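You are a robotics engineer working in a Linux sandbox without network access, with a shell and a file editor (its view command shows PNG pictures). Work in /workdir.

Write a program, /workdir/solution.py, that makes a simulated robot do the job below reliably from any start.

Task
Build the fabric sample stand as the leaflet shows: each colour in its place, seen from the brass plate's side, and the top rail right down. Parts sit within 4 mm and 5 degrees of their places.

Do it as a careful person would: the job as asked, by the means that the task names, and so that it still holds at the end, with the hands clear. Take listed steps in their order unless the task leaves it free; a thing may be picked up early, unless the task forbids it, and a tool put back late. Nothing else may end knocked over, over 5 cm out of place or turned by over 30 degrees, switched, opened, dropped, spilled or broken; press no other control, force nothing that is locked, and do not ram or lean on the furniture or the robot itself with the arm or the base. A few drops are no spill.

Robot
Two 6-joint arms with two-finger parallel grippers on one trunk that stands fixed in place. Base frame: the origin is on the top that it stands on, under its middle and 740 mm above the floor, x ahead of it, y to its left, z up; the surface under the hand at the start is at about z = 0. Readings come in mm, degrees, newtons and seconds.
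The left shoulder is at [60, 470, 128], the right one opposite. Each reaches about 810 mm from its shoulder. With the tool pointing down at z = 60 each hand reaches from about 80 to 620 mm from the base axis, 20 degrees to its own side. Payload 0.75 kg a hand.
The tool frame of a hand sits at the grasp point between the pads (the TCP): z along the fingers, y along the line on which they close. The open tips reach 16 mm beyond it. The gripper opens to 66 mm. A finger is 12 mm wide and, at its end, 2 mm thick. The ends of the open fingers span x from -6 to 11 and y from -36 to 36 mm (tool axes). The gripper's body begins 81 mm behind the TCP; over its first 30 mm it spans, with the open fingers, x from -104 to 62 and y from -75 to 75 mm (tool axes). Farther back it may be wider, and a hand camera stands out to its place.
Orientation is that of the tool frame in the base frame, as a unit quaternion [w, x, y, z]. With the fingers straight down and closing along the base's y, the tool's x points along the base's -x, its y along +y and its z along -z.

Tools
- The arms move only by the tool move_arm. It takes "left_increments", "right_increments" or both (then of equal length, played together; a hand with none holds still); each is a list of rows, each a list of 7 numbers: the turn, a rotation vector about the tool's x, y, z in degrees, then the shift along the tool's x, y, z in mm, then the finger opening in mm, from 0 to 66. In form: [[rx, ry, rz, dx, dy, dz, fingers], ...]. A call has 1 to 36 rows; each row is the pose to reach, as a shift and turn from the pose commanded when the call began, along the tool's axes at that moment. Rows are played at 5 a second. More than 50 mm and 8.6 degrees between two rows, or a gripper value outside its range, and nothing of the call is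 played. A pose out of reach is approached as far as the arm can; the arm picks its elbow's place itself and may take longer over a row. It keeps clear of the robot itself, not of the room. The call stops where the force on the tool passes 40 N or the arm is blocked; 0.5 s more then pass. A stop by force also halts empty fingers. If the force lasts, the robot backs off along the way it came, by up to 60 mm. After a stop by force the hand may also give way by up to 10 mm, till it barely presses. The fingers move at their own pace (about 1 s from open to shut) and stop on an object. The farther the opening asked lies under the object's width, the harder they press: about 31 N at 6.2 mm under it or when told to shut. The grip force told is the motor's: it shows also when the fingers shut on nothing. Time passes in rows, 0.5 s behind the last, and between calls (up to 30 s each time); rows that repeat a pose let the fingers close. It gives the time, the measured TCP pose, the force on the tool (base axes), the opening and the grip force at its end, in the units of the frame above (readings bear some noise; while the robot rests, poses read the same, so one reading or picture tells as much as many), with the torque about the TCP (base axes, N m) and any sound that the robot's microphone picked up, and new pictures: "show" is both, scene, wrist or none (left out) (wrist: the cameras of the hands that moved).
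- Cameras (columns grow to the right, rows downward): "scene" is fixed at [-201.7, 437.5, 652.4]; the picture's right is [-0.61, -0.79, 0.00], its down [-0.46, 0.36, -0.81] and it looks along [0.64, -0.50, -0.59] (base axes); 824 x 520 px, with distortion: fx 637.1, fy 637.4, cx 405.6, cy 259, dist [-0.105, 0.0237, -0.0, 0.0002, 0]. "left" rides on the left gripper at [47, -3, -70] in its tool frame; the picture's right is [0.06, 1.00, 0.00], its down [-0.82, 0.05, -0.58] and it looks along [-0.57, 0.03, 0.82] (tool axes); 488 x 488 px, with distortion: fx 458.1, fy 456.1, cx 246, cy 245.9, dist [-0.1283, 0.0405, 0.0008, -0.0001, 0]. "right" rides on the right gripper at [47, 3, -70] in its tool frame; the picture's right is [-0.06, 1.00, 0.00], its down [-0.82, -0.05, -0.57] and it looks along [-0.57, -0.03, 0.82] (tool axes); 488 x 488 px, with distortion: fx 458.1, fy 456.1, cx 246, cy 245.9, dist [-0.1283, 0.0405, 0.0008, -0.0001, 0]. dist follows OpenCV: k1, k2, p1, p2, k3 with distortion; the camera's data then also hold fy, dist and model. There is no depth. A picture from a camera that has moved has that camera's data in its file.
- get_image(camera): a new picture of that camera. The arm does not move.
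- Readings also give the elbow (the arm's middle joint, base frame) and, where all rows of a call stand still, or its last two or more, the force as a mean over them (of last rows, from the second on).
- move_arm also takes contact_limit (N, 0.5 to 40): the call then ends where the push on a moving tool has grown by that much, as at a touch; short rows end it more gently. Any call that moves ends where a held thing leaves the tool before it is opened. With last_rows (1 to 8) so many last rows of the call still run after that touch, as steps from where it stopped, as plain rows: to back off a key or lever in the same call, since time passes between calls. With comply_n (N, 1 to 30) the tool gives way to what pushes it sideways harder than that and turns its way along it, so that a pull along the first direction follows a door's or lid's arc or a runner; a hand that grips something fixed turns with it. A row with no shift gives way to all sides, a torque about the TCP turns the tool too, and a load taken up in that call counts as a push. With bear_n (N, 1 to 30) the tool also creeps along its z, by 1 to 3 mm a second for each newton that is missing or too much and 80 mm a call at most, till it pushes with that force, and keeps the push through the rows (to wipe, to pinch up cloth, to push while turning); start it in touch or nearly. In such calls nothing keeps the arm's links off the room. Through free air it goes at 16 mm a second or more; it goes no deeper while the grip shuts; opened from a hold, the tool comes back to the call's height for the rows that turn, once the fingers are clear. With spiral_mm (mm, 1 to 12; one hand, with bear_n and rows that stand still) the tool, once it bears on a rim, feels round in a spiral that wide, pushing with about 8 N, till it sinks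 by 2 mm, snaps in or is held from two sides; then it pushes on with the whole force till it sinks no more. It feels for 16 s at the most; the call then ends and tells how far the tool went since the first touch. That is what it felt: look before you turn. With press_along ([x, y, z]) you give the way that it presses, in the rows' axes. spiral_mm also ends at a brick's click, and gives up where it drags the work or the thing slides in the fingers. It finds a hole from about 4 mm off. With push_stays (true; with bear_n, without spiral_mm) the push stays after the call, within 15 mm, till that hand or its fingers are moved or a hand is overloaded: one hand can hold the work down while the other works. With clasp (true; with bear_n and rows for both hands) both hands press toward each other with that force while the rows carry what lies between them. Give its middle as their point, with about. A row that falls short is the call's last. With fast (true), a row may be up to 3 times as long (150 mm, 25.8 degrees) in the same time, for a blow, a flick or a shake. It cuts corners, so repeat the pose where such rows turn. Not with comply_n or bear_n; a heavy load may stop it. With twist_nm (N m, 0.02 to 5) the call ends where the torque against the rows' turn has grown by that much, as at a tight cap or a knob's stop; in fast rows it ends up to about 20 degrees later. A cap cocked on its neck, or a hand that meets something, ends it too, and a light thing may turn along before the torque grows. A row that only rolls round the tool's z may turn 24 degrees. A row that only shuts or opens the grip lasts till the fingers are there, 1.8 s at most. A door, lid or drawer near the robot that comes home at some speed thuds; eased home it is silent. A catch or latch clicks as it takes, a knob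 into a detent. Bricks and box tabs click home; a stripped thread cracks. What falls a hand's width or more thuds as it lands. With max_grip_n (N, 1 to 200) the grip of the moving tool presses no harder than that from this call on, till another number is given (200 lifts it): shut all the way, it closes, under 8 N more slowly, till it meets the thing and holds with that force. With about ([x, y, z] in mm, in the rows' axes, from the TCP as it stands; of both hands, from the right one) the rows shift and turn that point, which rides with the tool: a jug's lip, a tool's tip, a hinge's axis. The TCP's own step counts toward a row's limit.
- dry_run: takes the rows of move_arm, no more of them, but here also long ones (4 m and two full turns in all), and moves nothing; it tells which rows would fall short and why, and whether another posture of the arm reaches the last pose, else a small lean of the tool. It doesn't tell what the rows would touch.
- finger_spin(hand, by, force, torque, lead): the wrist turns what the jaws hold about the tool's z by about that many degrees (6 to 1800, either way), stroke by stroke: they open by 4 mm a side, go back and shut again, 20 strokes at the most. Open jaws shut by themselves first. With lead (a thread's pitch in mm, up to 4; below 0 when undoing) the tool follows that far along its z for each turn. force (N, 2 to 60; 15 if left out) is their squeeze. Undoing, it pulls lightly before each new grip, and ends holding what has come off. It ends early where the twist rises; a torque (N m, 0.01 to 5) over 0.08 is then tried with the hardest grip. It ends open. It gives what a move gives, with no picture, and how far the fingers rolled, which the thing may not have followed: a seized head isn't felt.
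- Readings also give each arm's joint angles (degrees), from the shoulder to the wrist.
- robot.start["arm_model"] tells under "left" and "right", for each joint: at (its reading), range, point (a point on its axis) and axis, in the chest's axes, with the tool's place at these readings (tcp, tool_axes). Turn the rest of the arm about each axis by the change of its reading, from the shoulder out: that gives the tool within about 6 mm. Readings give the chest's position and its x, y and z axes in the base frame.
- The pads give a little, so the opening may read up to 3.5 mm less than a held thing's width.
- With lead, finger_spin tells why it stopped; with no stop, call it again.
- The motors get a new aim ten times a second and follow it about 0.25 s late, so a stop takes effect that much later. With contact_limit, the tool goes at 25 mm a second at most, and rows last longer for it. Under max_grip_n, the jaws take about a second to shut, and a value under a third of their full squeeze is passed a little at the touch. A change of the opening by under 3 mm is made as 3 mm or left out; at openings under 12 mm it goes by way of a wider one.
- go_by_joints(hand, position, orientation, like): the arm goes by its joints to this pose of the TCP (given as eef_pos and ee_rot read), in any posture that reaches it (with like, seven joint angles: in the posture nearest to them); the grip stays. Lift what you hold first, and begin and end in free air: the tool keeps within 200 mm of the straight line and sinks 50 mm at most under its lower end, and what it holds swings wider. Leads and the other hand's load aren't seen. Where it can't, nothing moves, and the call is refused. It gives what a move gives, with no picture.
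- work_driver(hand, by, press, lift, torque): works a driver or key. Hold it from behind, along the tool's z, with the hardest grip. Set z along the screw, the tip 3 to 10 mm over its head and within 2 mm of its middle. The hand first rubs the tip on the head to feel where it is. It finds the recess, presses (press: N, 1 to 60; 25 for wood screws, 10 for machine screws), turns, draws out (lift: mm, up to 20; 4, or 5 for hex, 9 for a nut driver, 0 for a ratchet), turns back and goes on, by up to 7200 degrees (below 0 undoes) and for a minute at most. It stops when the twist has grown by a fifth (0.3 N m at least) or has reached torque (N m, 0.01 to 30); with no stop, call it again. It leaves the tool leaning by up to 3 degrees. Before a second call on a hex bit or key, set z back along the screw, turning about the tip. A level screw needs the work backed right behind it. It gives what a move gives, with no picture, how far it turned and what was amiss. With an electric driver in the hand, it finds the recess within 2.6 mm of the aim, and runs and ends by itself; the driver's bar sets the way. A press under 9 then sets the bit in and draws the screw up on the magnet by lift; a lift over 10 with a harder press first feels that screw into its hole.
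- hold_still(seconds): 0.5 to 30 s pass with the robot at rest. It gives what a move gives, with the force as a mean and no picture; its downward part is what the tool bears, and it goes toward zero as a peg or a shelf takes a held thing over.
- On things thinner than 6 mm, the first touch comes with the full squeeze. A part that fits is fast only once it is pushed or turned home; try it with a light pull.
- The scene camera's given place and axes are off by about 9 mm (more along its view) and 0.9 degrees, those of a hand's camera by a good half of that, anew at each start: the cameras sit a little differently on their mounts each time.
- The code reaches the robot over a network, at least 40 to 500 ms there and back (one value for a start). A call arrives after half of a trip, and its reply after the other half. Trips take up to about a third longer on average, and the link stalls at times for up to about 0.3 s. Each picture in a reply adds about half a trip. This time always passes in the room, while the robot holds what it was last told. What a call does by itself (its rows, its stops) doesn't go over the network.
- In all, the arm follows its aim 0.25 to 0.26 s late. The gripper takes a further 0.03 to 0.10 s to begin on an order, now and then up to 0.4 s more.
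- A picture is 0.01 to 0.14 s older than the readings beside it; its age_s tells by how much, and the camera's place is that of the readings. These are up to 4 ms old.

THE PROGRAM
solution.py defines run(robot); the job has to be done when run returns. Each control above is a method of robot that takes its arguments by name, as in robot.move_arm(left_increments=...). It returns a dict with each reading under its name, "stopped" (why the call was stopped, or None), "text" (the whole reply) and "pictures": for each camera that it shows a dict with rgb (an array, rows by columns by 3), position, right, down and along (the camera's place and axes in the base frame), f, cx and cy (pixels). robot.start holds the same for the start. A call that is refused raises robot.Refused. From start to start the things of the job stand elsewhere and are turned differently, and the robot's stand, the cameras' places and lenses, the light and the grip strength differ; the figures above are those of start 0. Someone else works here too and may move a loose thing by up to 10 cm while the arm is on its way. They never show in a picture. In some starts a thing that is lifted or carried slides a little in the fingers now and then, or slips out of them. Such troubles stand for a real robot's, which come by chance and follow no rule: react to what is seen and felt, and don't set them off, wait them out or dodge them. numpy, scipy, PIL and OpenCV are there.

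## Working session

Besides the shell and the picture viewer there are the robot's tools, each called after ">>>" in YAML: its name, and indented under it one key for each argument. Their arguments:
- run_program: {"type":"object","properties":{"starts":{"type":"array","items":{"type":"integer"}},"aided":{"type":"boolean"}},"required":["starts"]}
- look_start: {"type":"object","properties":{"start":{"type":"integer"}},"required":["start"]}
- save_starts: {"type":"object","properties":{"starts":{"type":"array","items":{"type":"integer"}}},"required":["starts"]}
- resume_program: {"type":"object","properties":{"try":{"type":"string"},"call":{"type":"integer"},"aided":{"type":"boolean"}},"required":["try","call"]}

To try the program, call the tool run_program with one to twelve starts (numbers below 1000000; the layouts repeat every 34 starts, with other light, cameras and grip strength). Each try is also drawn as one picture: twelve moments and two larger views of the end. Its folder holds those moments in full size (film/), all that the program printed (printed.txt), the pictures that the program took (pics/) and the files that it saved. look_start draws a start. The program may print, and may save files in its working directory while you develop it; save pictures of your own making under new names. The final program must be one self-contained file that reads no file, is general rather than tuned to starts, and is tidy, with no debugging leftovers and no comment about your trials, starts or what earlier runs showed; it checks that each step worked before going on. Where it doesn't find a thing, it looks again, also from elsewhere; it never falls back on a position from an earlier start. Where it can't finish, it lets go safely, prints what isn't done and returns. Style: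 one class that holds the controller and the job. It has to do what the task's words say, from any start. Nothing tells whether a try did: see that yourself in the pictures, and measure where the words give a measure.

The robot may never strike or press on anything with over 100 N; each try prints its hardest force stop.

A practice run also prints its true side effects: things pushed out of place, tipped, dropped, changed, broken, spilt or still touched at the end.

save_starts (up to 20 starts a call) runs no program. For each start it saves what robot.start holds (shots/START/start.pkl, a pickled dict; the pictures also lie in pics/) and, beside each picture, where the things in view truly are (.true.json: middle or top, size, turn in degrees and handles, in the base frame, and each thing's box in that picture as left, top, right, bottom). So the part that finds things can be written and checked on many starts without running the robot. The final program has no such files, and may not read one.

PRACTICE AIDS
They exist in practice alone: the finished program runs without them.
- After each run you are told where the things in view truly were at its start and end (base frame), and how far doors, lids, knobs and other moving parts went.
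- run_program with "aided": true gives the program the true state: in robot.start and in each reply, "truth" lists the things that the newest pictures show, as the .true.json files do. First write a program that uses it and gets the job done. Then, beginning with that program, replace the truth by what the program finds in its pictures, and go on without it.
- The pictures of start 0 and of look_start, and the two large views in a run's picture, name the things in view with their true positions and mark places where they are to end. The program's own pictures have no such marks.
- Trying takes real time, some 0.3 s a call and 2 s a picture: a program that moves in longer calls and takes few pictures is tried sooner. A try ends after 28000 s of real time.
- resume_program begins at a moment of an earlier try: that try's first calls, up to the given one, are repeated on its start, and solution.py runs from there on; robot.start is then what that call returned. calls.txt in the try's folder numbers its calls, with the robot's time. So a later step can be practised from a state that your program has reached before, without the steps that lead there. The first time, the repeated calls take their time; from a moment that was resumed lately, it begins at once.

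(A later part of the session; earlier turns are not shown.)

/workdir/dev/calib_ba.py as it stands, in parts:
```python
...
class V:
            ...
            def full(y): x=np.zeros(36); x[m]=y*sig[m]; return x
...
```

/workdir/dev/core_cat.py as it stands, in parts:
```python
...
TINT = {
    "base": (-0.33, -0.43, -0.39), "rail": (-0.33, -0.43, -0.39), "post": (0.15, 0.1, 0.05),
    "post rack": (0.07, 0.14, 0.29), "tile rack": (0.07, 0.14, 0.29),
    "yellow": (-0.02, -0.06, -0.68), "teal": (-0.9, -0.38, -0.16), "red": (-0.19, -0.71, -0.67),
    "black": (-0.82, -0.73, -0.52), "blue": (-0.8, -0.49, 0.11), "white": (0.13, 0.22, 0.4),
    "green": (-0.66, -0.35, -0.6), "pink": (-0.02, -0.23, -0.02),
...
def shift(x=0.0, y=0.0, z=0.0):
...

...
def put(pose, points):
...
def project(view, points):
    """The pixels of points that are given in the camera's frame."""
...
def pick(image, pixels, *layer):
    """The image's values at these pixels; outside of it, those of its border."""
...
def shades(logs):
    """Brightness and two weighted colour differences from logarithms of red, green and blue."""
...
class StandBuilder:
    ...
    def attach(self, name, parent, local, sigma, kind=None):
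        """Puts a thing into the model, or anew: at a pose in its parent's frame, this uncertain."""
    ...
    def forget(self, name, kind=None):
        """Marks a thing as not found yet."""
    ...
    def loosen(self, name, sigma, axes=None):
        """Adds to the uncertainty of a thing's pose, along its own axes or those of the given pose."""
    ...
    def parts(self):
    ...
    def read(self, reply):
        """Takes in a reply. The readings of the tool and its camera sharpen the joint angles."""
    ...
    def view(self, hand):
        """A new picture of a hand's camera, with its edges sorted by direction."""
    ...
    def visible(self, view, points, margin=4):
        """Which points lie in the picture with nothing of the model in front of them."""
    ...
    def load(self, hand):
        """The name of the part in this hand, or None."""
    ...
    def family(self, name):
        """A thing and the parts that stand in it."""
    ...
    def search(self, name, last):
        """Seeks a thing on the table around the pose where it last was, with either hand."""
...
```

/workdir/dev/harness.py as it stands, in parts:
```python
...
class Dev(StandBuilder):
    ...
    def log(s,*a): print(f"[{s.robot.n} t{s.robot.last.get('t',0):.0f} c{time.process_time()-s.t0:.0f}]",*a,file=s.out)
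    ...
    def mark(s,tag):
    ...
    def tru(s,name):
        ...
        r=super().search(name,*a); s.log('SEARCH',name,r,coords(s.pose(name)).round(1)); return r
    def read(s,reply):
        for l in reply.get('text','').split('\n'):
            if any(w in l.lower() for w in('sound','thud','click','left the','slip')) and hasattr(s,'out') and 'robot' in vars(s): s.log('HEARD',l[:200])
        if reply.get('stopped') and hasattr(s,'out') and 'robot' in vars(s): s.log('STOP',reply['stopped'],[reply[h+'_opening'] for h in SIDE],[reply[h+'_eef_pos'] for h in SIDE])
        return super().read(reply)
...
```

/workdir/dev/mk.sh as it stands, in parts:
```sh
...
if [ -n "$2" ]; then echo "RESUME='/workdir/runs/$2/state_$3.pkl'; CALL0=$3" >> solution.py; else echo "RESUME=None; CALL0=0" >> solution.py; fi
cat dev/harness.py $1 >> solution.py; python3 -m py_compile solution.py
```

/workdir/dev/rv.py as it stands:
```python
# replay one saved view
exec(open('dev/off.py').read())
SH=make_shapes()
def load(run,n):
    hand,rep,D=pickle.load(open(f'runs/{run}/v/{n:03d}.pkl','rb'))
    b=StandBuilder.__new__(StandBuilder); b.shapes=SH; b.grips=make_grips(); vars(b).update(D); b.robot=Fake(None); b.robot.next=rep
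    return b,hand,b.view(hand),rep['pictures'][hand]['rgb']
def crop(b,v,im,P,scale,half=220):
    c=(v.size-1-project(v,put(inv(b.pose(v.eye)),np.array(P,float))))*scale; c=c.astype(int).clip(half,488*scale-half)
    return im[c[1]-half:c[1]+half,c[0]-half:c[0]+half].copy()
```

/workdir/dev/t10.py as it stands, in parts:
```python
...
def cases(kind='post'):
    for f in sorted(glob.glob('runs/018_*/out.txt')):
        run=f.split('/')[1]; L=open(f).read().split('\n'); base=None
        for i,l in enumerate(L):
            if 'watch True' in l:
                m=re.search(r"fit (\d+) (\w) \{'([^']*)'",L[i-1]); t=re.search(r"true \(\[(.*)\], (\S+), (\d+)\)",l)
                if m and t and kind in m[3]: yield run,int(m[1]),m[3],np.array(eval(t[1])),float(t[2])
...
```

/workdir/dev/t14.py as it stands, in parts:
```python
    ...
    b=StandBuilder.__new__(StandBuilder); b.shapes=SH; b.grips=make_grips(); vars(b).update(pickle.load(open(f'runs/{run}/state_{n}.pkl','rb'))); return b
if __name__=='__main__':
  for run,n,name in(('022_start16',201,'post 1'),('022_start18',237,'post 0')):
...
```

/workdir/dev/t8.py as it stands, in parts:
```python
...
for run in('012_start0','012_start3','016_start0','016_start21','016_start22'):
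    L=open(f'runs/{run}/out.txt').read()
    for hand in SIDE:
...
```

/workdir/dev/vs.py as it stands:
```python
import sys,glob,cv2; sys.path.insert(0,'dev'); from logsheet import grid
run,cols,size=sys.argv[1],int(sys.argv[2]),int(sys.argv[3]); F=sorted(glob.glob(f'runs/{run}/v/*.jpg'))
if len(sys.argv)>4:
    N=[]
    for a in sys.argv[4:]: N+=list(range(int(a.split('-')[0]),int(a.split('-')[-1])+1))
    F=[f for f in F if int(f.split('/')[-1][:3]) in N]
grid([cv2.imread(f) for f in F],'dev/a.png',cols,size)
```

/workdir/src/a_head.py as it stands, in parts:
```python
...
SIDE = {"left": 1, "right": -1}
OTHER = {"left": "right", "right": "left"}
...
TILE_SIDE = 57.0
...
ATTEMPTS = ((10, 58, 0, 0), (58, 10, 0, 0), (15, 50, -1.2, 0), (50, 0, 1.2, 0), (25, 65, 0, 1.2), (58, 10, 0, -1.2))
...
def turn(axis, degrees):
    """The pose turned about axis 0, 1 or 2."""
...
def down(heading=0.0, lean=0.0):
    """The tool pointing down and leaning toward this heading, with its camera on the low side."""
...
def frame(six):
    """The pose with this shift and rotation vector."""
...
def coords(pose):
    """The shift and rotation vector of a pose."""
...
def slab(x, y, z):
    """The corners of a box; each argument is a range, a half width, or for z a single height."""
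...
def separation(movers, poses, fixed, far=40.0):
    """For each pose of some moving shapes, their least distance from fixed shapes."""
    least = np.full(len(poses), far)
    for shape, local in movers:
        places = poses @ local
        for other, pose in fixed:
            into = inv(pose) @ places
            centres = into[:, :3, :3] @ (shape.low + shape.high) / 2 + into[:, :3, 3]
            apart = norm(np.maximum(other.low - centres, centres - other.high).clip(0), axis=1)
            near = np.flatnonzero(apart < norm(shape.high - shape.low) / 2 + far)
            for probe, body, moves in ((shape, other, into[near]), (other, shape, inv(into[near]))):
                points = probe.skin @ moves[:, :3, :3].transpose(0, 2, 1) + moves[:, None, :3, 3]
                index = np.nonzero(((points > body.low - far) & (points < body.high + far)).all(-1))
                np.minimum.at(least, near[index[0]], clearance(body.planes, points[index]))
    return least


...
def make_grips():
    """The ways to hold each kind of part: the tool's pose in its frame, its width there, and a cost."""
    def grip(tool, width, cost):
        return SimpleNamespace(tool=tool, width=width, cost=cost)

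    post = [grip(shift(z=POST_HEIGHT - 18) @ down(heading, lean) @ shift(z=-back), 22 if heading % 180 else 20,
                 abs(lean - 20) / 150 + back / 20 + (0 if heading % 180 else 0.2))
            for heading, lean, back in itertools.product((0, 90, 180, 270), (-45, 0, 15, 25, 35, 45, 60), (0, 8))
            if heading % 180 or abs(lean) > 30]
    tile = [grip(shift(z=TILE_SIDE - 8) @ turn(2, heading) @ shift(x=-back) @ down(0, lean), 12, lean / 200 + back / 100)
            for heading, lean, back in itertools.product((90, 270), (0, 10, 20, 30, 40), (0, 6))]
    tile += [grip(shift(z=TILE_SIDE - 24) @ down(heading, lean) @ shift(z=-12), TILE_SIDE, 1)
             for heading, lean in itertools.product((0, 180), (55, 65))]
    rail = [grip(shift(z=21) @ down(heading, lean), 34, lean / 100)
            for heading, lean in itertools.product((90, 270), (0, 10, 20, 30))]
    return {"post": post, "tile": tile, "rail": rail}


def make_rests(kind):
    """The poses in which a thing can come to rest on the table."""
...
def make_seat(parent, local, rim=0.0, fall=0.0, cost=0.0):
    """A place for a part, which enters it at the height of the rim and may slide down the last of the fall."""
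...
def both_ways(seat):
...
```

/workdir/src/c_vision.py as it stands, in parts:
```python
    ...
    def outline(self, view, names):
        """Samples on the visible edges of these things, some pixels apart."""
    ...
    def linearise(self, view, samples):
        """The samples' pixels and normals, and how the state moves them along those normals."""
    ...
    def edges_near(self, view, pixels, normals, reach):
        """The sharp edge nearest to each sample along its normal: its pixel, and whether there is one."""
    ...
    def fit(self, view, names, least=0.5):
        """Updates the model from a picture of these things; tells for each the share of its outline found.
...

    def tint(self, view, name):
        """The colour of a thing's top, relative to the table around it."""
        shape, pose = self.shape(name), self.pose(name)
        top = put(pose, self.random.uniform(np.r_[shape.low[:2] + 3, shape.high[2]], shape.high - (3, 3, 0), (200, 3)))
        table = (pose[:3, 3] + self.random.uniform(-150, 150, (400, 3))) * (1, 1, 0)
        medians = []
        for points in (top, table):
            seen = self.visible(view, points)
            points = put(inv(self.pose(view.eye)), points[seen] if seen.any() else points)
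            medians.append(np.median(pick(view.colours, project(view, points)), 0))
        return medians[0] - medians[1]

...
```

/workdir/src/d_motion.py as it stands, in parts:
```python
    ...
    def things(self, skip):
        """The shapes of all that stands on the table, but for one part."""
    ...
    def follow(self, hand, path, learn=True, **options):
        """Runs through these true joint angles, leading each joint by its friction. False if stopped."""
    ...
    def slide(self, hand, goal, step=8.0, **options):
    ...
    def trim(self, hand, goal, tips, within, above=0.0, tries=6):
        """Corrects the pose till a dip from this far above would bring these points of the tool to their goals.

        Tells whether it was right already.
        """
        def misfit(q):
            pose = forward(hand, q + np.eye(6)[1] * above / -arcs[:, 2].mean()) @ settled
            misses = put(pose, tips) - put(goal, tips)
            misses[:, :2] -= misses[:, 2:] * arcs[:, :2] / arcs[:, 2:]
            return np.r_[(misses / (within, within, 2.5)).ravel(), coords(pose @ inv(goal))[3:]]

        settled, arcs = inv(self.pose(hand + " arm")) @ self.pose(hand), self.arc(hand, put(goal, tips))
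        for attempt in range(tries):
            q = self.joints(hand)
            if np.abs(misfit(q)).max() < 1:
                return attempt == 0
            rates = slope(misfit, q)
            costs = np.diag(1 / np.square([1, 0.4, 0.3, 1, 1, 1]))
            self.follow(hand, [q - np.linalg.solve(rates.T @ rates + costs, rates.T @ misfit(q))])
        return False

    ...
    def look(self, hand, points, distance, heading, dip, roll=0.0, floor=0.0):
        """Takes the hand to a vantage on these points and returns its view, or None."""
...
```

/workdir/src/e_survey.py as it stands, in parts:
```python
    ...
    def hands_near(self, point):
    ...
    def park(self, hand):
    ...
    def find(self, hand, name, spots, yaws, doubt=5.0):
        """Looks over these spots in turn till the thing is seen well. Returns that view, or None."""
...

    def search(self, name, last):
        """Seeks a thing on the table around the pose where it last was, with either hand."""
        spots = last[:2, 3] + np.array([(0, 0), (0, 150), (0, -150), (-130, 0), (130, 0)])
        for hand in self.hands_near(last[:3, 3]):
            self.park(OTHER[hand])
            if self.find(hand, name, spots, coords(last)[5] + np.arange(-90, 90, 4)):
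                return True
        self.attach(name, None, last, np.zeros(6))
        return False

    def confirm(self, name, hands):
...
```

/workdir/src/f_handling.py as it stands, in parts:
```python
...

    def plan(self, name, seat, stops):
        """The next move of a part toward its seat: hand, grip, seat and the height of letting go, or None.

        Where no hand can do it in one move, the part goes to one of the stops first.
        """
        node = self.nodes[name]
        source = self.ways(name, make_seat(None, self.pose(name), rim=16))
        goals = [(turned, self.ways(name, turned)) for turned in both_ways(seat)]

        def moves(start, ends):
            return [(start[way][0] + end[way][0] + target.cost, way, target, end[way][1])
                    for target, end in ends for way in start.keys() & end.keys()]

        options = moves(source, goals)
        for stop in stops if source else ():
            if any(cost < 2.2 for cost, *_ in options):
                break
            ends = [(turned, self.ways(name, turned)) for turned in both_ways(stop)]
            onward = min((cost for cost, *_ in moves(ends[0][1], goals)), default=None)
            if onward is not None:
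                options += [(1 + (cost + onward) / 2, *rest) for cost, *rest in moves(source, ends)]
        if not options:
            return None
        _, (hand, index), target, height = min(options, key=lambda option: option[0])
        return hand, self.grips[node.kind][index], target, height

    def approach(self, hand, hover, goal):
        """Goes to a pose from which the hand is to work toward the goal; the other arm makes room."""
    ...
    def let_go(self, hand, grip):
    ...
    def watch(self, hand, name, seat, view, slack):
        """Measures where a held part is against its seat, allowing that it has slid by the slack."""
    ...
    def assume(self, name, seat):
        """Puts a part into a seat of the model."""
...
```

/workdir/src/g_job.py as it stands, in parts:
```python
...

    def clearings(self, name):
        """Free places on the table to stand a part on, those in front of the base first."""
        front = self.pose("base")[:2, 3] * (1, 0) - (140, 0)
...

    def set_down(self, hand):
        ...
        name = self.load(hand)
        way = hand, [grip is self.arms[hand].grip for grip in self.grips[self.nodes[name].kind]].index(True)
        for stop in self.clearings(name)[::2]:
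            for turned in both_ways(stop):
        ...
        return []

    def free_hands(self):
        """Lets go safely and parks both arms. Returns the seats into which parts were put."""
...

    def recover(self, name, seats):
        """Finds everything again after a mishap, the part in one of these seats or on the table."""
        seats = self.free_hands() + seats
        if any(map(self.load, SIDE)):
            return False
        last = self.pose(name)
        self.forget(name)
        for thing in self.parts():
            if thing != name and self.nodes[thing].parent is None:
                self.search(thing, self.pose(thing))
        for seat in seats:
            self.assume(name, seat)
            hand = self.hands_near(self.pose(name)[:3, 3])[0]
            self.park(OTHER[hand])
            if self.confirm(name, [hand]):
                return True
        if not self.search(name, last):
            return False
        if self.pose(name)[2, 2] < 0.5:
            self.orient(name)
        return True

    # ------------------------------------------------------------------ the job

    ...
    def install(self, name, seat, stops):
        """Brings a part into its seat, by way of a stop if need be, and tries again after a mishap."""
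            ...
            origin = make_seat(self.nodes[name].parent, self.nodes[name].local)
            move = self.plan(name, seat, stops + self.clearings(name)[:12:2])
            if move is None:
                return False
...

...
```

```bash
cd /workdir; cat > dev/t15.py <<'E'
exec(open('dev/t14.py').read().split("if __name__")[0])
import re
def face(b,view,name,dy=0,dz=0):
    shape,pose=b.shape(name),b.pose(name)
    P=b.random.uniform((-1,-18,8),(1,18,50),(200,3)); P[:,0]=np.sign(P[:,0])*6; P=put(shift(0,dy,dz)@pose,P)
    T=(pose[:3,3]+b.random.uniform(-150,150,(400,3)))*(1,1,0); m=[]
    for p in(P,T):
        s=b.visible(view,p)
        if s.sum()<25: return None
        m.append(pick(view.colours,project(view,put(inv(b.pose(view.eye)),p[s]))))
    return np.median(m[0],0)-np.median(m[1],0), np.abs(m[0]-np.median(m[0],0)).mean(0)
R={}
for run in ['022_start17']+[f'019_start{k}' for k in(5,10,12,13,14)]:
    L=open(f'runs/{run}/out.txt').read().split('\n'); col=dict((n,c) for c,n in re.findall(r"\('the (\w+) tile', '([a-z 0-9]*)'\)",[l for l in L if 'STEPS' in l][0]))
    for i,l in enumerate(L):
        m=re.search(r'(LEAVE|CONFIRM) (.* tile \d) True',l)
        if m and 'fit' in L[i-1]:
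            n=int(re.search(r'fit (\d+)',L[i-1])[1]); b,h,v,rgb=load(run,n)
            for k,nd in b.nodes.items():
                if not hasattr(nd,'tint'): nd.tint=b.tints.get(k,0)
            for name in b.family('base'):
                if 'tile' in name:
                    r=face(b,v,name)
                    if r is not None: R.setdefault(col[name],[]).append((run,n,h,r[0]-b.nodes[name].tint,r[1]))
for c,rows in R.items():
    D=np.array([r[3] for r in rows]); print(c,len(D),'mean',D.mean(0),'min',D.min(0),'max',D.max(0),'spread',np.max([r[4] for r in rows],0),'tint',shades(TINT[c]))
    for r in rows:
        if norm(r[3][1:])>0.35 or abs(r[3][0])>0.6: print('    ',r)
E
python3 dev/t15.py
```

```text
yellow 26 mean [ 0.23 -0.16 -0.79] min [-0.15 -0.24 -1.11] max [ 0.46 -0.06 -0.04] spread [0.11 0.05 0.06] tint [-0.25  0.12  1.24]
     ('022_start17', 76, 'right', array([ 0.23, -0.1 , -0.37], dtype=float32), array([0.05, 0.01, 0.04], dtype=float32))
     ('022_start17', 97, 'right', array([-0.15, -0.11, -1.09], dtype=float32), array([0.11, 0.03, 0.02], dtype=float32))
     ('022_start17', 107, 'right', array([ 0.26, -0.11, -0.46], dtype=float32), array([0.05, 0.01, 0.04], dtype=float32))
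     ('019_start5', 106, 'left', array([ 0.43, -0.24, -0.91], dtype=float32), array([0.04, 0.01, 0.02], dtype=float32))
     ('019_start5', 113, 'right', array([ 0.38, -0.23, -0.98], dtype=float32), array([0.04, 0.02, 0.02], dtype=float32))
     ('019_start5', 120, 'right', array([ 0.35, -0.24, -1.04], dtype=float32), array([0.07, 0.02, 0.01], dtype=float32))
     ('019_start5', 134, 'right', array([ 0.46, -0.23, -0.88], dtype=float32), array([0.04, 0.01, 0.02], dtype=float32))
     ('019_start10', 80, 'left', array([ 0.14, -0.12, -0.86], dtype=float32), array([0.05, 0.01, 0.02], dtype=float32))
     ('019_start10', 87, 'right', array([ 0.17, -0.14, -0.93], dtype=float32), array([0.06, 0.01, 0.02], dtype=float32))
     ('019_start12', 97, 'left', array([ 0.21, -0.15, -0.85], dtype=float32), array([0.05, 0.01, 0.02], dtype=float32))
     ('019_start12', 104, 'right', array([ 0.11, -0.13, -0.88], dtype=float32), array([0.07, 0.02, 0.02], dtype=float32))
     ('019_start12', 111, 'right', array([ 0.11, -0.15, -0.93], dtype=float32), array([0.08, 0.02, 0.02], dtype=float32))
     ('019_start12', 124, 'right', array([ 0.12, -0.11, -0.8 ], dtype=float32), array([0.06, 0.01, 0.02], dtype=float32))
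     ('019_start13', 92, 'left', array([ 0.27, -0.18, -0.94], dtype=float32), array([0.04, 0.01, 0.02], dtype=float32))
     ('019_start13', 99, 'right', array([ 0.31, -0.19, -1.02], dtype=float32), array([0.06, 0.02, 0.03], dtype=float32))
     ('019_start13', 106, 'right', array([ 0.28, -0.2 , -1.07], dtype=float32), array([0.06, 0.02, 0.02], dtype=float32))
     ('019_start13', 119, 'right', array([ 0.35, -0.2 , -0.95], dtype=float32), array([0.05, 0.01, 0.03], dtype=float32))
     ('019_start13', 140, 'right', array([ 0.24, -0.2 , -1.11], dtype=float32), array([0.07, 0.02, 0.01], dtype=float32))
     ('019_start14', 78, 'left', array([ 0.35, -0.2 , -0.91], dtype=float32), array([0.05, 0.01, 0.02], dtype=float32))
     ('019_start14', 85, 'right', array([ 0.23, -0.19, -0.89], dtype=float32), array([0.06, 0.02, 0.02], dtype=float32))
     ('019_start14', 92, 'right', array([ 0.27, -0.21, -0.97], dtype=float32), array([0.06, 0.02, 0.01], dtype=float32))
     ('019_start14', 106, 'right', array([ 0.39, -0.17, -0.83], dtype=float32), array([0.04, 0.01, 0.02], dtype=float32))
teal 16 mean [0.27 0.63 0.  ] min [ 0.13 -0.07 -0.11] max [0.43 1.16 0.15] spread [0.09 0.14 0.07] tint [-0.48 -1.56 -0.44]
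     ('022_start17', 97, 'right', array([0.17, 1.16, 0.15], dtype=float32), array([0.09, 0.12, 0.06], dtype=float32))
     ('019_start5', 113, 'right', array([ 0.43,  0.68, -0.02], dtype=float32), array([0.06, 0.06, 0.02], dtype=float32))
     ('019_start5', 120, 'right', array([ 0.37,  0.74, -0.01], dtype=float32), array([0.07, 0.11, 0.05], dtype=float32))
     ('019_start10', 87, 'right', array([0.31, 0.79, 0.03], dtype=float32), array([0.06, 0.06, 0.02], dtype=float32))
     ('019_start12', 104, 'right', array([0.21, 0.75, 0.04], dtype=float32), array([0.06, 0.09, 0.04], dtype=float32))
     ('019_start12', 111, 'right', array([0.24, 0.79, 0.05], dtype=float32), array([0.07, 0.08, 0.03], dtype=float32))
     ('019_start13', 99, 'right', array([ 0.29,  0.76, -0.03], dtype=float32), array([0.05, 0.07, 0.03], dtype=float32))
     ('019_start13', 106, 'right', array([ 0.28,  0.82, -0.02], dtype=float32), array([0.07, 0.12, 0.06], dtype=float32))
     ('019_start13', 140, 'right', array([0.3 , 0.88, 0.  ], dtype=float32), array([0.07, 0.14, 0.07], dtype=float32))
     ('019_start14', 85, 'right', array([ 0.24,  0.71, -0.01], dtype=float32), array([0.06, 0.04, 0.01], dtype=float32))
     ('019_start14', 92, 'right', array([0.24, 0.78, 0.  ], dtype=float32), array([0.08, 0.1 , 0.04], dtype=float32))
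     ('019_start14', 113, 'left', array([ 0.38,  0.68, -0.03], dtype=float32), array([0.05, 0.05, 0.02], dtype=float32))
red 15 mean [ 0.42 -0.86 -0.23] min [ 0.24 -1.26 -0.33] max [ 0.58 -0.25 -0.1 ] spread [0.07 0.05 0.05] tint [-0.52  1.56 -0.08]
     ('022_start17', 90, 'left', array([ 0.46, -0.71, -0.21], dtype=float32), array([0.05, 0.04, 0.02], dtype=float32))
     ('022_start17', 97, 'right', array([ 0.24, -1.26, -0.2 ], dtype=float32), array([0.06, 0.03, 0.05], dtype=float32))
     ('022_start17', 114, 'left', array([ 0.36, -0.65, -0.23], dtype=float32), array([0.05, 0.03, 0.01], dtype=float32))
     ('022_start17', 124, 'right', array([ 0.52, -0.51, -0.15], dtype=float32), array([0.04, 0.04, 0.01], dtype=float32))
     ('019_start5', 120, 'right', array([ 0.49, -0.95, -0.28], dtype=float32), array([0.05, 0.04, 0.03], dtype=float32))
     ('019_start5', 141, 'left', array([ 0.58, -1.06, -0.33], dtype=float32), array([0.05, 0.02, 0.02], dtype=float32))
     ('019_start10', 94, 'left', array([ 0.49, -0.91, -0.23], dtype=float32), array([0.04, 0.02, 0.02], dtype=float32))
     ('019_start10', 115, 'left', array([ 0.46, -0.98, -0.26], dtype=float32), array([0.05, 0.03, 0.04], dtype=float32))
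     ('019_start12', 111, 'right', array([ 0.38, -0.83, -0.2 ], dtype=float32), array([0.05, 0.04, 0.03], dtype=float32))
     ('019_start13', 106, 'right', array([ 0.27, -0.9 , -0.25], dtype=float32), array([0.06, 0.04, 0.02], dtype=float32))
     ('019_start13', 126, 'left', array([ 0.4 , -1.05, -0.25], dtype=float32), array([0.05, 0.03, 0.04], dtype=float32))
     ('019_start13', 140, 'right', array([ 0.25, -0.97, -0.26], dtype=float32), array([0.07, 0.05, 0.04], dtype=float32))
     ('019_start14', 92, 'right', array([ 0.45, -0.88, -0.24], dtype=float32), array([0.06, 0.03, 0.01], dtype=float32))
     ('019_start14', 113, 'left', array([ 0.56, -1.04, -0.27], dtype=float32), array([0.06, 0.03, 0.04], dtype=float32))
black 17 mean [ 0.53 -0.06 -0.03] min [ 0.23 -0.08 -0.07] max [ 0.72 -0.01  0.04] spread [0.08 0.06 0.07] tint [-0.69 -0.27 -0.42]
     ('019_start5', 127, 'left', array([ 0.71, -0.08, -0.05], dtype=float32), array([0.04, 0.02, 0.02], dtype=float32))
     ('019_start5', 141, 'left', array([ 0.72, -0.08, -0.06], dtype=float32), array([0.06, 0.05, 0.05], dtype=float32))
     ('019_start5', 148, 'left', array([ 0.68, -0.08, -0.06], dtype=float32), array([0.07, 0.03, 0.04], dtype=float32))
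     ('019_start13', 126, 'left', array([ 0.68, -0.08, -0.05], dtype=float32), array([0.08, 0.06, 0.07], dtype=float32))
     ('019_start13', 133, 'left', array([ 0.66, -0.07, -0.05], dtype=float32), array([0.06, 0.04, 0.04], dtype=float32))
     ('019_start14', 113, 'left', array([ 0.64, -0.07, -0.03], dtype=float32), array([0.05, 0.04, 0.04], dtype=float32))
     ('019_start14', 120, 'left', array([ 0.7 , -0.08, -0.03], dtype=float32), array([0.05, 0.03, 0.03], dtype=float32))
blue 11 mean [0.29 0.25 0.22] min [ 0.09 -0.11 -0.03] max [0.47 0.77 0.78] spread [0.09 0.09 0.1 ] tint [-0.39 -0.93 -1.2 ]
     ('022_start17', 97, 'right', array([0.09, 0.77, 0.78], dtype=float32), array([0.09, 0.08, 0.1 ], dtype=float32))
     ('019_start10', 108, 'right', array([0.41, 0.38, 0.28], dtype=float32), array([0.04, 0.07, 0.07], dtype=float32))
     ('019_start12', 124, 'right', array([0.25, 0.31, 0.23], dtype=float32), array([0.02, 0.02, 0.02], dtype=float32))
     ('019_start13', 119, 'right', array([0.38, 0.33, 0.22], dtype=float32), array([0.02, 0.03, 0.03], dtype=float32))
     ('019_start13', 140, 'right', array([0.42, 0.49, 0.42], dtype=float32), array([0.05, 0.09, 0.09], dtype=float32))
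     ('019_start14', 106, 'right', array([0.42, 0.3 , 0.26], dtype=float32), array([0.02, 0.02, 0.02], dtype=float32))
green 4 mean [ 0.44  0.14 -0.36] min [ 0.34 -0.02 -0.57] max [ 0.54  0.3  -0.15] spread [0.05 0.07 0.02] tint [-0.54 -0.93  0.5 ]
     ('019_start12', 139, 'left', array([ 0.49,  0.26, -0.48], dtype=float32), array([0.02, 0.02, 0.02], dtype=float32))
     ('019_start13', 140, 'right', array([ 0.34,  0.3 , -0.57], dtype=float32), array([0.05, 0.07, 0.02], dtype=float32))
pink 3 mean [ 0.05 -0.37  0.13] min [-0.35 -0.55 -0.06] max [ 0.27 -0.25  0.45] spread [0.23 0.12 0.08] tint [-0.09  0.63 -0.42]
     ('022_start17', 124, 'right', array([-0.35, -0.55,  0.45], dtype=float32), array([0.23, 0.12, 0.08], dtype=float32))
white 3 mean [ 0.11 -0.09 -0.07] min [ 0.04 -0.14 -0.11] max [ 0.22 -0.05 -0.05] spread [0.03 0.03 0.02] tint [ 0.25 -0.27 -0.36]
```

```bash
cd /workdir; cat > dev/ed.py <<'E'
def sub(p,*pairs):
    p='/workdir/'+p; s=open(p).read()
    for a,b in pairs:
        assert s.count(a)==1,(p,a,s.count(a))
        s=s.replace(a,b)
    open(p,'w').write(s)
def func(p,name,new):
    import re
    p='/workdir/'+p; s=open(p).read()
    m=re.search(r'^( *)def '+name+r'\(',s,re.M); ind=m[1]
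    e=re.compile(r'\n\n+(?= {0,%d}\S)'%len(ind)).search(s,m.end())
    end=e.start()+1 if e else len(s)
    open(p,'w').write(s[:m.start()]+new.strip('\n')+'\n'+s[end:])
E
python3 - <<'E'
import sys; sys.path.insert(0,'dev'); from ed import *
sub('src/a_head.py',('least = np.full(len(poses), far)','least = np.full(len(poses), float(far))'),
('''            if heading % 180 or abs(lean) > 30]
''','''            if heading % 180 or abs(lean) > 30]
    post += [grip(shift(z=height) @ down(heading, lean) @ shift(z=-12), 22 if heading % 180 else 20, 1.5)
             for heading, lean, height in itertools.product((0, 90, 180, 270), (-90, 90), (45, 80, 115))]
'''),
('''    tile += [grip(shift(z=TILE_SIDE - 24) @ down(heading, lean) @ shift(z=-12), TILE_SIDE, 1)
             for heading, lean in itertools.product((0, 180), (55, 65))]
''','''    tile += [grip(shift(z=TILE_SIDE - 24) @ down(heading, lean) @ shift(z=-back), TILE_SIDE, 1)
             for heading, (lean, back) in itertools.product((0, 180), ((55, 12), (65, 12), (90, 13), (-90, 13)))]
'''))
func('src/c_vision.py','sweep','''
    def relief(self, points):
        """The heights and colours of what the model has at these points of the table."""
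        heights, tints = np.zeros(len(points)), np.zeros((len(points), 3))
        for name in self.parts():
            shape, pose = self.shape(name), self.pose(name)
            inside, top = put(inv(pose), points)[:, :2], pose[2, 3] + shape.high[2]
            over = (np.abs(inside) < shape.high[:2]).all(1) & (top > heights)
            heights[over], tints[over] = top, self.nodes[name].tint
        return heights, tints

    def sweep(self, view, name, rest, around, yaws):
        """The likeliest poses of a thing that rests on the table or on others, by the colour step along its outline."""
        eye, step, corners = self.pose(view.eye), self.nodes[name].tint, put(rest, self.shape(name).box)
        low, high = corners.min(0), corners.max(0)
        counts = np.clip((high - low)[1::-1] / 22, 4, 9).astype(int)
        rim, out = [], []
        for axis, side in itertools.product((0, 1), (0, 1)):
            for share in (np.arange(counts[axis]) + 0.5) / counts[axis]:
                rim.append(np.r_[low[:2] + (high - low)[:2] * np.roll((side, share), axis), high[2]])
                out.append(np.eye(3)[axis] * (2 * side - 1))
        grid = np.mgrid[-200:201:5, -200:201:5, 0:1].reshape(3, -1).T + np.r_[around[:2], 0.0]
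        grid[:, 2], under = self.relief(grid)
        seen = self.visible(view, grid, -60)
        grid, steps = np.float32(grid[seen]), np.float32([step - 0 * under[seen], step - under[seen]])[:, :, None]
        weights = np.float32([0.5, 1, 1]) / norm(steps * np.float32([0.5, 1, 1]), axis=-1, keepdims=True).clip(0.15)
        back, found = inv(eye).astype(np.float32), []
        for yaw in yaws:
            spin = turn(2, yaw).astype(np.float32)
            points, normals = grid[:, None] + put(spin, np.float32(rim)), put(spin, np.float32(out))
            outside = points + 5 * normals
            outside[..., 2] -= high[2] * (((eye[:3, 3] - points) * normals).sum(-1) > 0)
            inner, outer = (project(view, put(back, p)) for p in (points - 4 * normals, outside))
            miss = (pick(view.colours, inner) - pick(view.colours, outer) - steps) * weights
            seen = (outer > 0).all(-1) & (outer < view.size).all(-1)
            score = (np.exp(-2 * (miss ** 2).sum(-1).min(0)) * seen).mean(1)
            found += [(score[i], shift(*grid[i]) @ turn(2, yaw) @ rest) for i in np.argsort(-score)[:3]]
        best = []
        for score, pose in sorted(found, key=lambda entry: -entry[0]):
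            if all(np.abs(coords(inv(pose) @ other)).max() > 14 for _, other in best):
                best.append((score, pose))
        return best[:3]
''')
func('src/e_survey.py','confirm','''
    def confirm(self, name, hand, times):
        """Whether a part is seen where the model has it, from so many of three vantages."""
        holder = self.nodes[name].parent
        for left, swing, dip in ((3, 0, 35), (2, 25, 50), (1, -15, 22)):
            if not 0 < times <= left:
                break
            points = put(self.pose(name), self.shape(name).box)
            heading = -20 * SIDE[hand] if holder == "base" else self.heading(hand, points[0])
            view = self.look(hand, points, 260 + np.ptp(points, axis=0).max() / 2, heading - SIDE[hand] * swing, dip)
            self.loosen(hand + " posture", (1, 1, 1, 0.15, 0.15, 0.15))
            if view and self.fit(view, self.family(holder or name))[name] > 0.65:
                times -= 1
        return times == 0
''')
func('src/e_survey.py','search','''
    def search(self, name, last):
        """Seeks a thing on the table around the pose where it last was. Returns the hand that saw it, or None."""
        spots = last[:2, 3] + np.array([(0, 0), (0, 150), (0, -150), (-130, 0), (130, 0)])
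        for hand in self.hands_near(last[:3, 3]):
            self.park(OTHER[hand])
            if self.find(hand, name, spots, coords(last)[5] + np.arange(-90, 90, 4)):
                return hand
        return None
''')
func('src/f_handling.py','plan','''
    def plan(self, name, seat, stops):
        """The next move of a part toward its seat: hand, grip, seat and the height of letting go, or None.

        Where no hand can do it well in one move, the part goes by way of the stops.
        """
        def cheapest(start):
            moves = [(toll + weight * (start[way][0] + end[way][0] + target.cost), way, target, end[way][1])
                     for target, end, weight, toll in ends for way in start.keys() & end.keys()]
            return min(moves, key=lambda move: move[0], default=(np.inf, None))

        source = self.ways(name, make_seat(None, self.pose(name), rim=16))
        ends = [(turned, self.ways(name, turned), 1, 0) for turned in both_ways(seat)]
        for count, stop in enumerate(stops if source else ()):
            if cheapest(source)[0] < 2.2 + count / 8:
                break
            ways = self.ways(name, stop)
            onward = cheapest(ways)[0]
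            if onward < np.inf:
                turned, toll = both_ways(stop)[1], 1 + onward / 2 if onward < 2 else onward
                ends += [(stop, ways, 0.5, toll), (turned, self.ways(name, turned), 0.5, toll)]
        _, way, *place = cheapest(source)
        return way and (way[0], self.grips[self.nodes[name].kind][way[1]], *place)
''')
func('src/f_handling.py','leave','''
    def carrying(self, hand, name, seat, height):
        """The pose of the tool that holds its part this high over a seat."""
        return shift(z=height) @ self.pose(seat.parent) @ seat.local @ inv(self.pose(name)) @ self.pose(hand)

    def observe(self, hand, name, seat, swing):
        """A view of a held part and the seat's rim by the other hand's camera, from this far aside."""
        shape = self.shape(name)
        front = slab(0, shape.high[1] + 4, (seat.rim + 3, seat.rim + 30, seat.rim + 20 + shape.high[2] / 2))
        front += (self.pose(seat.parent) @ seat.local)[:3, 3] - (shape.high[0] + 4, 0, 0)
        return self.look(OTHER[hand], front, 250 + 0.8 * shape.high[1], SIDE[hand] * swing, 24)

    def thread(self, hand, name, seat):
        """Brings a held part past the rim of its seat, once the other hand has seen it lined up from two sides."""
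        def tool(height):
            return self.carrying(hand, name, seat, height)

        def over_rim():
            return self.pose(hand)[2, 3] - tool(seat.rim)[2, 3]

        def lined_up():
            ends = np.outer((-0.9, 0.9), (0, self.shape(name).high[1], 0))
            tips = put(inv(self.pose(hand)) @ self.pose(name), ends)
            return self.trim(hand, shift(*aside) @ tool(seat.rim - 1), tips, 0.6, above=6)

        def enters(depth, least):
            return self.dip(hand, self.pose(name)[:3, 3], over_rim() + depth) and over_rim() < -least

        for first, second, *aside in ATTEMPTS:
            self.loosen(hand + " posture", (1.5, 1.5, 1.5, 0.3, 0.3, 0.3))
            if not self.watch(hand, name, seat, self.observe(hand, name, seat, first), 6):
                continue
            self.fit(self.view(hand), [name], 0.6)
            if self.slide(hand, tool(seat.rim + 6), 5) and over_rim() < 14:
                lined_up()
                if self.watch(hand, name, seat, self.view(OTHER[hand]), 0.5) and over_rim() < 12:
                    self.watch(hand, name, seat, self.observe(hand, name, seat, second), 0)
                    if not lined_up() and self.watch(hand, name, seat, self.view(OTHER[hand]), 0.2):
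                        lined_up()
                    if (enters(7, 1) or enters(11, 2)) and enters(14, 6):
                        return True
            self.slide(hand, tool(seat.rim + 20), 4, learn=False)
            self.loosen(name, (0, 0.5, 0, 1.5, 0, 1.5), self.pose(hand))
        return False

    def leave(self, hand, name, seat, lowest):
        """Puts a held part into a seat, letting go at the lowest height. False if it is not seen there then."""
        if not self.approach(hand, *(self.carrying(hand, name, seat, height) for height in (seat.rim + 25, lowest))):
            return False
        if not seat.parent:
            self.watch(hand, name, seat, self.observe(hand, name, seat, 35), 6)
            self.slide(hand, self.carrying(hand, name, seat, 6), 5)
        elif not self.thread(hand, name, seat):
            return False
        self.slide(hand, self.carrying(hand, name, seat, lowest or -3), 3, learn=False)
        self.assume(name, seat)
        self.let_go(hand, self.arms[hand].grip)
        return self.confirm(name, OTHER[hand], 1)
''')
sub('src/d_motion.py',('''            self.follow(hand, [q - np.linalg.solve(rates.T @ rates + costs, rates.T @ misfit(q))])
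''','''            if not self.follow(hand, [q - np.linalg.solve(rates.T @ rates + costs, rates.T @ misfit(q))]):
                break
'''))
func('src/g_job.py','clearings','''
    def clearings(self, name, rests, yaws, most):
        """Seats for a part on free places of the table, those in front of the base first."""
        front = (self.pose("base")[0, 3] - 140, 0)
        places = np.array(list(itertools.product(range(150, 560, 40), range(-400, 401, 70))))
        places = np.array([shift(*place) for place in places[np.argsort(norm(places - front, axis=1))]])
        for rest, yaw in itertools.product(rests, yaws):
            poses = places @ turn(2, yaw) @ rest
            free = separation([(self.shape(name), np.eye(4))], poses, self.things(name), 50) > 40
            yield from (make_seat(None, pose) for pose in poses[free][:most])
''')
sub('src/g_job.py',('for stop in self.clearings(name)[::2]:','for stop in self.clearings(name, make_rests(self.nodes[name].kind), (0, 90), 8):'),
('''            move = self.plan(name, seat, stops + self.clearings(name)[:12:2])
''','''            upright, *lying = make_rests(self.nodes[name].kind)
            move = self.plan(name, seat, itertools.chain(stops, self.clearings(name, [upright], (0, 90, 45, -45), 4),
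                                                         self.clearings(name, lying, (90, 45, -45, 0), 2)))
'''))
func('src/g_job.py','orient','''
    def examine(self, name, hand):
        """Measures a fallen part from close by. Tells a post's top from its foot, and picks a tile's handiest edge."""
        kind, half = self.nodes[name].kind, shift(z=self.shape(name).high[2] / 2)
        turns = [half @ turn(0, angle) @ inv(half) for angle in range(0, 360, 90 if kind == "tile" else 180)]
        merits = np.zeros(len(turns))
        self.loosen(name, (3, 3, 3, 3, 3, 3), self.pose(name) @ half)
        for swing in (0, 55, -55):
            points = put(self.pose(name), self.shape(name).box)
            view = self.look(hand, points, 220, self.heading(hand, points.mean(0)) + swing, 55)
            if view and self.fit(view, [name])[name] and kind == "post":
                merits += [self.agreement(view, name, turned) for turned in turns]
        for k, turned in enumerate(turns if kind == "tile" else ()):
            merits[k] = -min(self.ways(name, make_seat(None, self.pose(name) @ turned, 16)).values(), default=(9,))[0]
        self.attach(name, None, self.pose(name) @ turns[merits.argmax()], np.ones(6))
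''')
func('src/g_job.py','recover','''
    def recover(self, name, seats):
        """Finds everything again after a mishap, the part in one of these seats or on the table."""
        seats = self.free_hands() + seats
        if any(map(self.load, SIDE)):
            return False
        last = self.pose(name)
        self.forget(name)
        for thing in self.parts():
            if thing != name and self.nodes[thing].parent is None:
                self.search(thing, self.pose(thing))
        for seat in seats:
            self.assume(name, seat)
            hand = self.hands_near(self.pose(name)[:3, 3])[0]
            self.park(OTHER[hand])
            if self.confirm(name, hand, 2):
                return True
        self.forget(name)
        hand = self.search(name, last)
        if hand and self.pose(name)[2, 2] < 0.5:
            self.examine(name, hand)
        return hand is not None
''')
sub('src/c_vision.py',('''    def tint(self''','''    def agreement(self, view, name, turned):
        """How well the picture shows a thing's edges, if it were turned in this way."""
        node = self.nodes[name]
        kept = node.local
        node.local = kept @ frame(self.state[node.slot]) @ turned @ inv(frame(self.state[node.slot]))
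        _, pixels, normals, _ = self.linearise(view, self.outline(view, [name]))
        node.local = kept
        targets, found = self.edges_near(view, pixels, normals, 2)
        return np.where(found & (norm(targets - pixels, axis=1) < 1.2), 1, -1).sum()

    def tint(self'''))
sub('dev/harness.py',("    def read(s,reply):","""    def agreement(s,view,name,t):
        r=super().agreement(view,name,t); s.log('  agree',view.n,r); return r
    def examine(s,name,*a):
        super().examine(name,*a); s.log('EXAMINED',name,s.tru(name)); s.mark('examined')
    def read(s,reply):"""))
E
sed -i 's/|DROP|/|DROP|EXAMINED|/' dev/sum.py
cat > dev/s8.py <<'E'
def script(b):
    name=NAME; step=[x for x in b.steps() if x[1]==name][0]
    if b.recover(name,[]): b.install(*step[1:])
E
grep MARK runs/022_start1[568]/out.txt | grep mishap; sed 's/NAME/"post 0"/' dev/s8.py > dev/s8a.py; dev/mk.sh dev/s8a.py 022_start18 $(grep "MARK mishap" runs/022_start18/out.txt | head -1 | cut -d' ' -f1 | tr -d '[')
```

```text
runs/022_start15/out.txt:[58 t195 c24] MARK mishap
runs/022_start16/out.txt:[157 t406 c42] MARK mishap
runs/022_start18/out.txt:[192 t595 c48] MARK mishap
```

>>> resume_program:
  try: "022_start18"
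  call: 192
  aided: true

```text
start 18: the program ran to its end; ended at 3386 s after 633 calls; force stops 0; side effects: none; picture: runs/023_start18/film.png
truly, at the start (base frame, mm): grooved post middle [471.0, 331.0, 81.0], turned -89.0 degrees; grooved post middle [473.0, 283.0, 81.0], turned -89.0 degrees; grooved post middle [474.0, 235.0, 81.0], turned -89.0 degrees; grooved post middle [475.0, 187.0, 81.0], turned -89.0 degrees; grooved post middle [476.0, 139.0, 81.0], turned -89.0 degrees; fabric tile middle [275.0, -366.0, 34.0], turned -83.0 degrees; fabric tile middle [260.0, 209.0, 34.0], turned -79.0 degrees; fabric tile middle [166.0, 190.0, 34.0], turned -79.0 degrees; fabric tile middle [370.0, -355.0, 34.0], turned -83.0 degrees; fabric tile middle [307.0, 219.0, 34.0], turned -79.0 degrees; fabric tile middle [323.0, -360.0, 34.0], turned -83.0 degrees; fabric tile middle [227.0, -371.0, 34.0], turned -83.0 degrees; fabric tile middle [213.0, 200.0, 34.0], turned -79.0 degrees; top rail middle [462.0, -194.0, 10.0], turned -79.0 degrees; tile holder middle [299.0, -363.0, 10.0], turned -83.0 degrees; model vase middle [313.0, 522.0, 19.0], turned -90.0 degrees
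truly, at the end (base frame, mm): grooved post middle [335.0, -186.0, 85.0], turned -90.0 degrees; grooved post middle [335.0, -118.0, 85.0], turned -90.0 degrees; grooved post middle [335.0, -50.0, 85.0], turned -90.0 degrees; grooved post middle [335.0, 18.0, 85.0], turned -90.0 degrees; grooved post middle [360.0, 138.0, 11.0], turned -102.0 degrees; fabric tile middle [275.0, -366.0, 34.0], turned -83.0 degrees; fabric tile middle [260.0, 209.0, 34.0], turned -78.0 degrees; fabric tile middle [166.0, 190.0, 34.0], turned -78.0 degrees; fabric tile middle [370.0, -355.0, 34.0], turned -83.0 degrees; fabric tile middle [307.0, 219.0, 34.0], turned -78.0 degrees; fabric tile middle [323.0, -360.0, 34.0], turned -83.0 degrees; fabric tile middle [227.0, -371.0, 34.0], turned -83.0 degrees; fabric tile middle [213.0, 200.0, 34.0], turned -78.0 degrees; top rail middle [462.0, -194.0, 10.0], turned -79.0 degrees; tile holder middle [299.0, -363.0, 10.0], turned -83.0 degrees; tile holder middle [237.0, 205.0, 10.0], turned -78.0 degrees
```

```bash
cd /workdir; grep -v "trim\|slid\|STEPS" runs/023_start18/out.txt | cut -c1-200 | head -70; python3 dev/vs.py 023_start18 4 330
```

```text
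[192 t595 c0] RECOVER post 0
[192 t595 c0] MARK mishap
[202 t627 c4] spot 1 base 0.0 [334.2 -47.1   0.5  -0.1   0.    0. ]
[204 t635 c7] spot 2 base 0.0 [334.2 -47.1   0.5  -0.1   0.    0. ]
[206 t646 c12] spot 3 base 0.0 [334.2 -47.1   0.5  -0.1   0.    0. ]
[208 t656 c15] spot 4 base 0.44 [333.9 -46.1  -0.1  -0.1  -0.    0.3]
[210 t664 c19] spot 5 base 0.0 [333.9 -46.1  -0.1  -0.1  -0.    0.3]
[212 t672 c21] spot 6 base 0.0 [333.9 -46.1  -0.1  -0.1  -0.    0.3]
[215 t690 c25] spot 7 base 0.0 [333.9 -46.1  -0.1  -0.1  -0.    0.3]
[217 t700 c28] spot 8 base 0.16 [405.3 -65.7  20.   -0.   -0.   28.5]
[219 t708 c31] spot 9 base 0.0 [405.3 -65.7  20.   -0.   -0.   28.5]
[221 t716 c33] spot 10 base 0.0 [405.3 -65.7  20.   -0.   -0.   28.5]
[223 t724 c36] spot 11 base 0.47 [336.6 -47.9   0.3  -0.    0.1   0. ]
[225 t732 c39] spot 12 base 0.0 [336.6 -47.9   0.3  -0.    0.1   0. ]
[227 t739 c42] spot 13 base 0.0 [336.6 -47.9   0.3  -0.    0.1   0. ]
[227 t739 c42] SEARCH base None [336.6 -47.9   0.3  -0.    0.1   0. ]
[230 t754 c46] spot 14 right rack 0.68 [ 298.7 -358.3   -0.1    0.    -0.     6.6]
[230 t754 c46] SEARCH right rack right [ 298.7 -358.3   -0.1    0.    -0.     6.6]
[233 t766 c49] spot 15 rail 0.22 [ 401.2 -177.6   34.3   -0.     0.    10.8]
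[235 t772 c53] spot 16 rail 0.0 [ 401.2 -177.6   34.3   -0.     0.    10.8]
[237 t781 c55] spot 17 rail 0.72 [364.2   4.6  34.3   0.   -0.    0. ]
[239 t788 c58] spot 18 rail 0.0 [364.2   4.6  34.3   0.   -0.    0. ]
[241 t798 c61] spot 19 rail 0.0 [364.2   4.6  34.3   0.   -0.    0. ]
[243 t806 c63] spot 20 rail 0.0 [364.2   4.6  34.3   0.   -0.    0. ]
[245 t816 c67] spot 21 rail 0.48 [ 462.2 -189.7    0.     0.    -0.    10.7]
[247 t825 c71] spot 22 rail 0.27 [ 395.7 -143.8   34.3    0.     0.    10.8]
[249 t832 c74] spot 23 rail 0.0 [ 395.7 -143.8   34.3    0.     0.    10.8]
[252 t849 c77] spot 24 rail 0.0 [ 395.7 -143.8   34.3    0.     0.    10.8]
[254 t856 c80] spot 25 rail 0.66 [364.2 -73.9  34.3  -0.   -0.    0.1]
[256 t864 c84] spot 26 rail 0.0 [364.2 -73.9  34.3  -0.   -0.    0.1]
[258 t875 c86] spot 27 rail 0.0 [364.2 -73.9  34.3  -0.   -0.    0.1]
[260 t884 c89] spot 28 rail 0.0 [364.2 -73.9  34.3  -0.   -0.    0.1]
[262 t893 c92] spot 29 rail 0.3 [ 462.9 -191.     0.     0.     0.    10.8]
[264 t903 c95] spot 30 rail 0.0 [ 462.9 -191.     0.     0.     0.    10.8]
[264 t903 c95] SEARCH rail None [ 462.9 -191.     0.     0.     0.    10.8]
[267 t916 c98] spot 31 left rack 0.73 [234.4 205.8  -0.    0.   -0.   11.7]
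[267 t916 c98] SEARCH left rack left [234.4 205.8  -0.    0.   -0.   11.7]
[270 t928 c101] spot 32 post rack 0.8 [470.2 239.2  -0.2   0.    0.    0.9]
[270 t928 c101] SEARCH post rack left [470.2 239.2  -0.2   0.    0.    0.9]
[273 t936 c110] spot 33 post 0 0.14 [ 706.6  113.8   11.  -126.5    1.8  126.5]
[275 t950 c119] spot 34 post 0 0.21 [510.6 136.8  38.9 -70.2  68.7  70.2]
[277 t964 c130] spot 35 post 0 0.19 [713.6 116.2  10.   68.4 -70.7 -70.7]
[279 t979 c139] spot 36 post 0 0.18 [573.3 120.   10.   70.2  67.9  67.9]
[281 t994 c147] spot 37 post 0 0.41 [327.9  36.   34.4   0.    0.  -16.7]
[283 t1007 c155] spot 38 post 0 0.49 [328.7  41.6  34.3   0.    0.   88.9]
[283 t1007 c155] SEARCH post 0 left [328.7  41.6  34.3   0.    0.   88.9]
[283 t1007 c155] RECOVERED post 0 True
[283 t1007 c156] PLAN post 0 left lean 35 [ 0.8 -0. ] to [ 337.   88.   12.   -0.   -0. -180.] fall 0.0
[285 t1023 c157] fit 39 l {'post 0': 0.66} [-2.  -0.3  0.1  0.  -0.1  1. ]
[292 t1039 c157] TAKE post 0 False 32.0 [-23.8   3.7 -51.7   0.7  -0.4  -0.6]
[292 t1039 c157] RECOVER post 0
[292 t1039 c157] MARK mishap
[298 t1056 c160] spot 40 base 0.0 [336.9 -47.6   0.3  -0.    0.1   0.1]
[300 t1064 c163] spot 41 base 0.0 [336.9 -47.6   0.3  -0.    0.1   0.1]
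[302 t1074 c166] spot 42 base 0.0 [336.9 -47.6   0.3  -0.    0.1   0.1]
[304 t1082 c168] spot 43 base 0.48 [334.1 -46.1  -0.1  -0.   -0.    0.3]
[306 t1090 c171] spot 44 base 0.0 [334.1 -46.1  -0.1  -0.   -0.    0.3]
[308 t1097 c174] spot 45 base 0.0 [334.1 -46.1  -0.1  -0.   -0.    0.3]
[311 t1115 c177] spot 46 base 0.0 [334.1 -46.1  -0.1  -0.   -0.    0.3]
[313 t1124 c179] spot 47 base 0.0 [334.1 -46.1  -0.1  -0.   -0.    0.3]
[315 t1132 c183] spot 48 base 0.0 [334.1 -46.1  -0.1  -0.   -0.    0.3]
[317 t1141 c185] spot 49 base 0.5 [337.  -47.7   0.2  -0.    0.    0. ]
[319 t1148 c188] spot 50 base 0.0 [337.  -47.7   0.2  -0.    0.    0. ]
[321 t1155 c191] spot 51 base 0.0 [337.  -47.7   0.2  -0.    0.    0. ]
[321 t1155 c191] SEARCH base None [337.  -47.7   0.2  -0.    0.    0. ]
[324 t1170 c194] spot 52 right rack 0.65 [ 299.  -358.1   -0.     0.    -0.     6.6]
[324 t1170 c194] SEARCH right rack right [ 299.  -358.1   -0.     0.    -0.     6.6]
[327 t1181 c196] spot 53 rail 0.27 [ 403.2 -188.3   34.3   -0.     0.    10.7]
[329 t1187 c199] spot 54 rail 0.0 [ 403.2 -188.3   34.3   -0.     0.    10.7]
[331 t1195 c201] spot 55 rail 0.67 [363.8 -31.9  34.2   0.   -0.    0.1]
```

```bash
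cd /workdir; grep "spot.* post [0-9]" runs/022_start1[568]/out.txt | cut -c6-120; python3 dev/vs.py 023_start18 3 440 33-38
```

```text
022_start15/out.txt:[99 t326 c54] spot 34 post 4 0.0 [ 330.4 -186.7   12.5   -0.2    0.1   -0.1]
022_start15/out.txt:[101 t336 c60] spot 35 post 4 0.16 [478.   92.8   0.    0.    0.   35.9]
022_start15/out.txt:[103 t347 c66] spot 36 post 4 0.09 [ 717.3  126.4   11.   115.9   21.4 -115.9]
022_start15/out.txt:[105 t360 c74] spot 37 post 4 0.13 [ 485.6 -101.2   10.    90.     0.6    0.6]
022_start15/out.txt:[107 t371 c81] spot 38 post 4 0.1 [283.1  24.3  11.  -67.9  70.2  67.9]
022_start15/out.txt:[109 t384 c88] spot 39 post 4 0.09 [510.1 -51.6  10.1  90.   -0.8  -0.8]
022_start15/out.txt:[112 t406 c94] spot 40 post 4 0.0 [510.1 -51.6  10.1  90.   -0.8  -0.8]
022_start15/out.txt:[114 t416 c100] spot 41 post 4 0.0 [510.1 -51.6  10.1  90.   -0.8  -0.8]
022_start15/out.txt:[116 t429 c107] spot 42 post 4 0.12 [ 209.3 -120.9   10.    90.    -1.2   -1.2]
022_start15/out.txt:[118 t440 c113] spot 43 post 4 0.0 [ 209.3 -120.9   10.    90.    -1.2   -1.2]
022_start15/out.txt:[120 t451 c121] spot 44 post 4 0.11 [ 509.6 -128.9   11.    70.1   68.8  -70.1]
022_start16/out.txt:[199 t534 c78] spot 55 post 1 0.42 [578.2 228.4  11.   66.4  71.1 -66.4]
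022_start16/out.txt:[201 t547 c86] spot 56 post 1 0.45 [578.1 228.3  11.   66.7  70.9 -66.7]
022_start18/out.txt:[231 t736 c83] spot 64 post 0 0.12 [428.9 125.5  10.   63.9 -77.  -77. ]
022_start18/out.txt:[233 t750 c91] spot 65 post 0 0.2 [551.3 116.   10.1   1.4 126.7 126.7]
022_start18/out.txt:[235 t763 c98] spot 66 post 0 0.17 [427.4 190.1  11.   68.2  70.  -68.2]
022_start18/out.txt:[237 t775 c104] spot 67 post 0 0.39 [ 429.   127.5   11.  -121.1   12.5  121.1]
```

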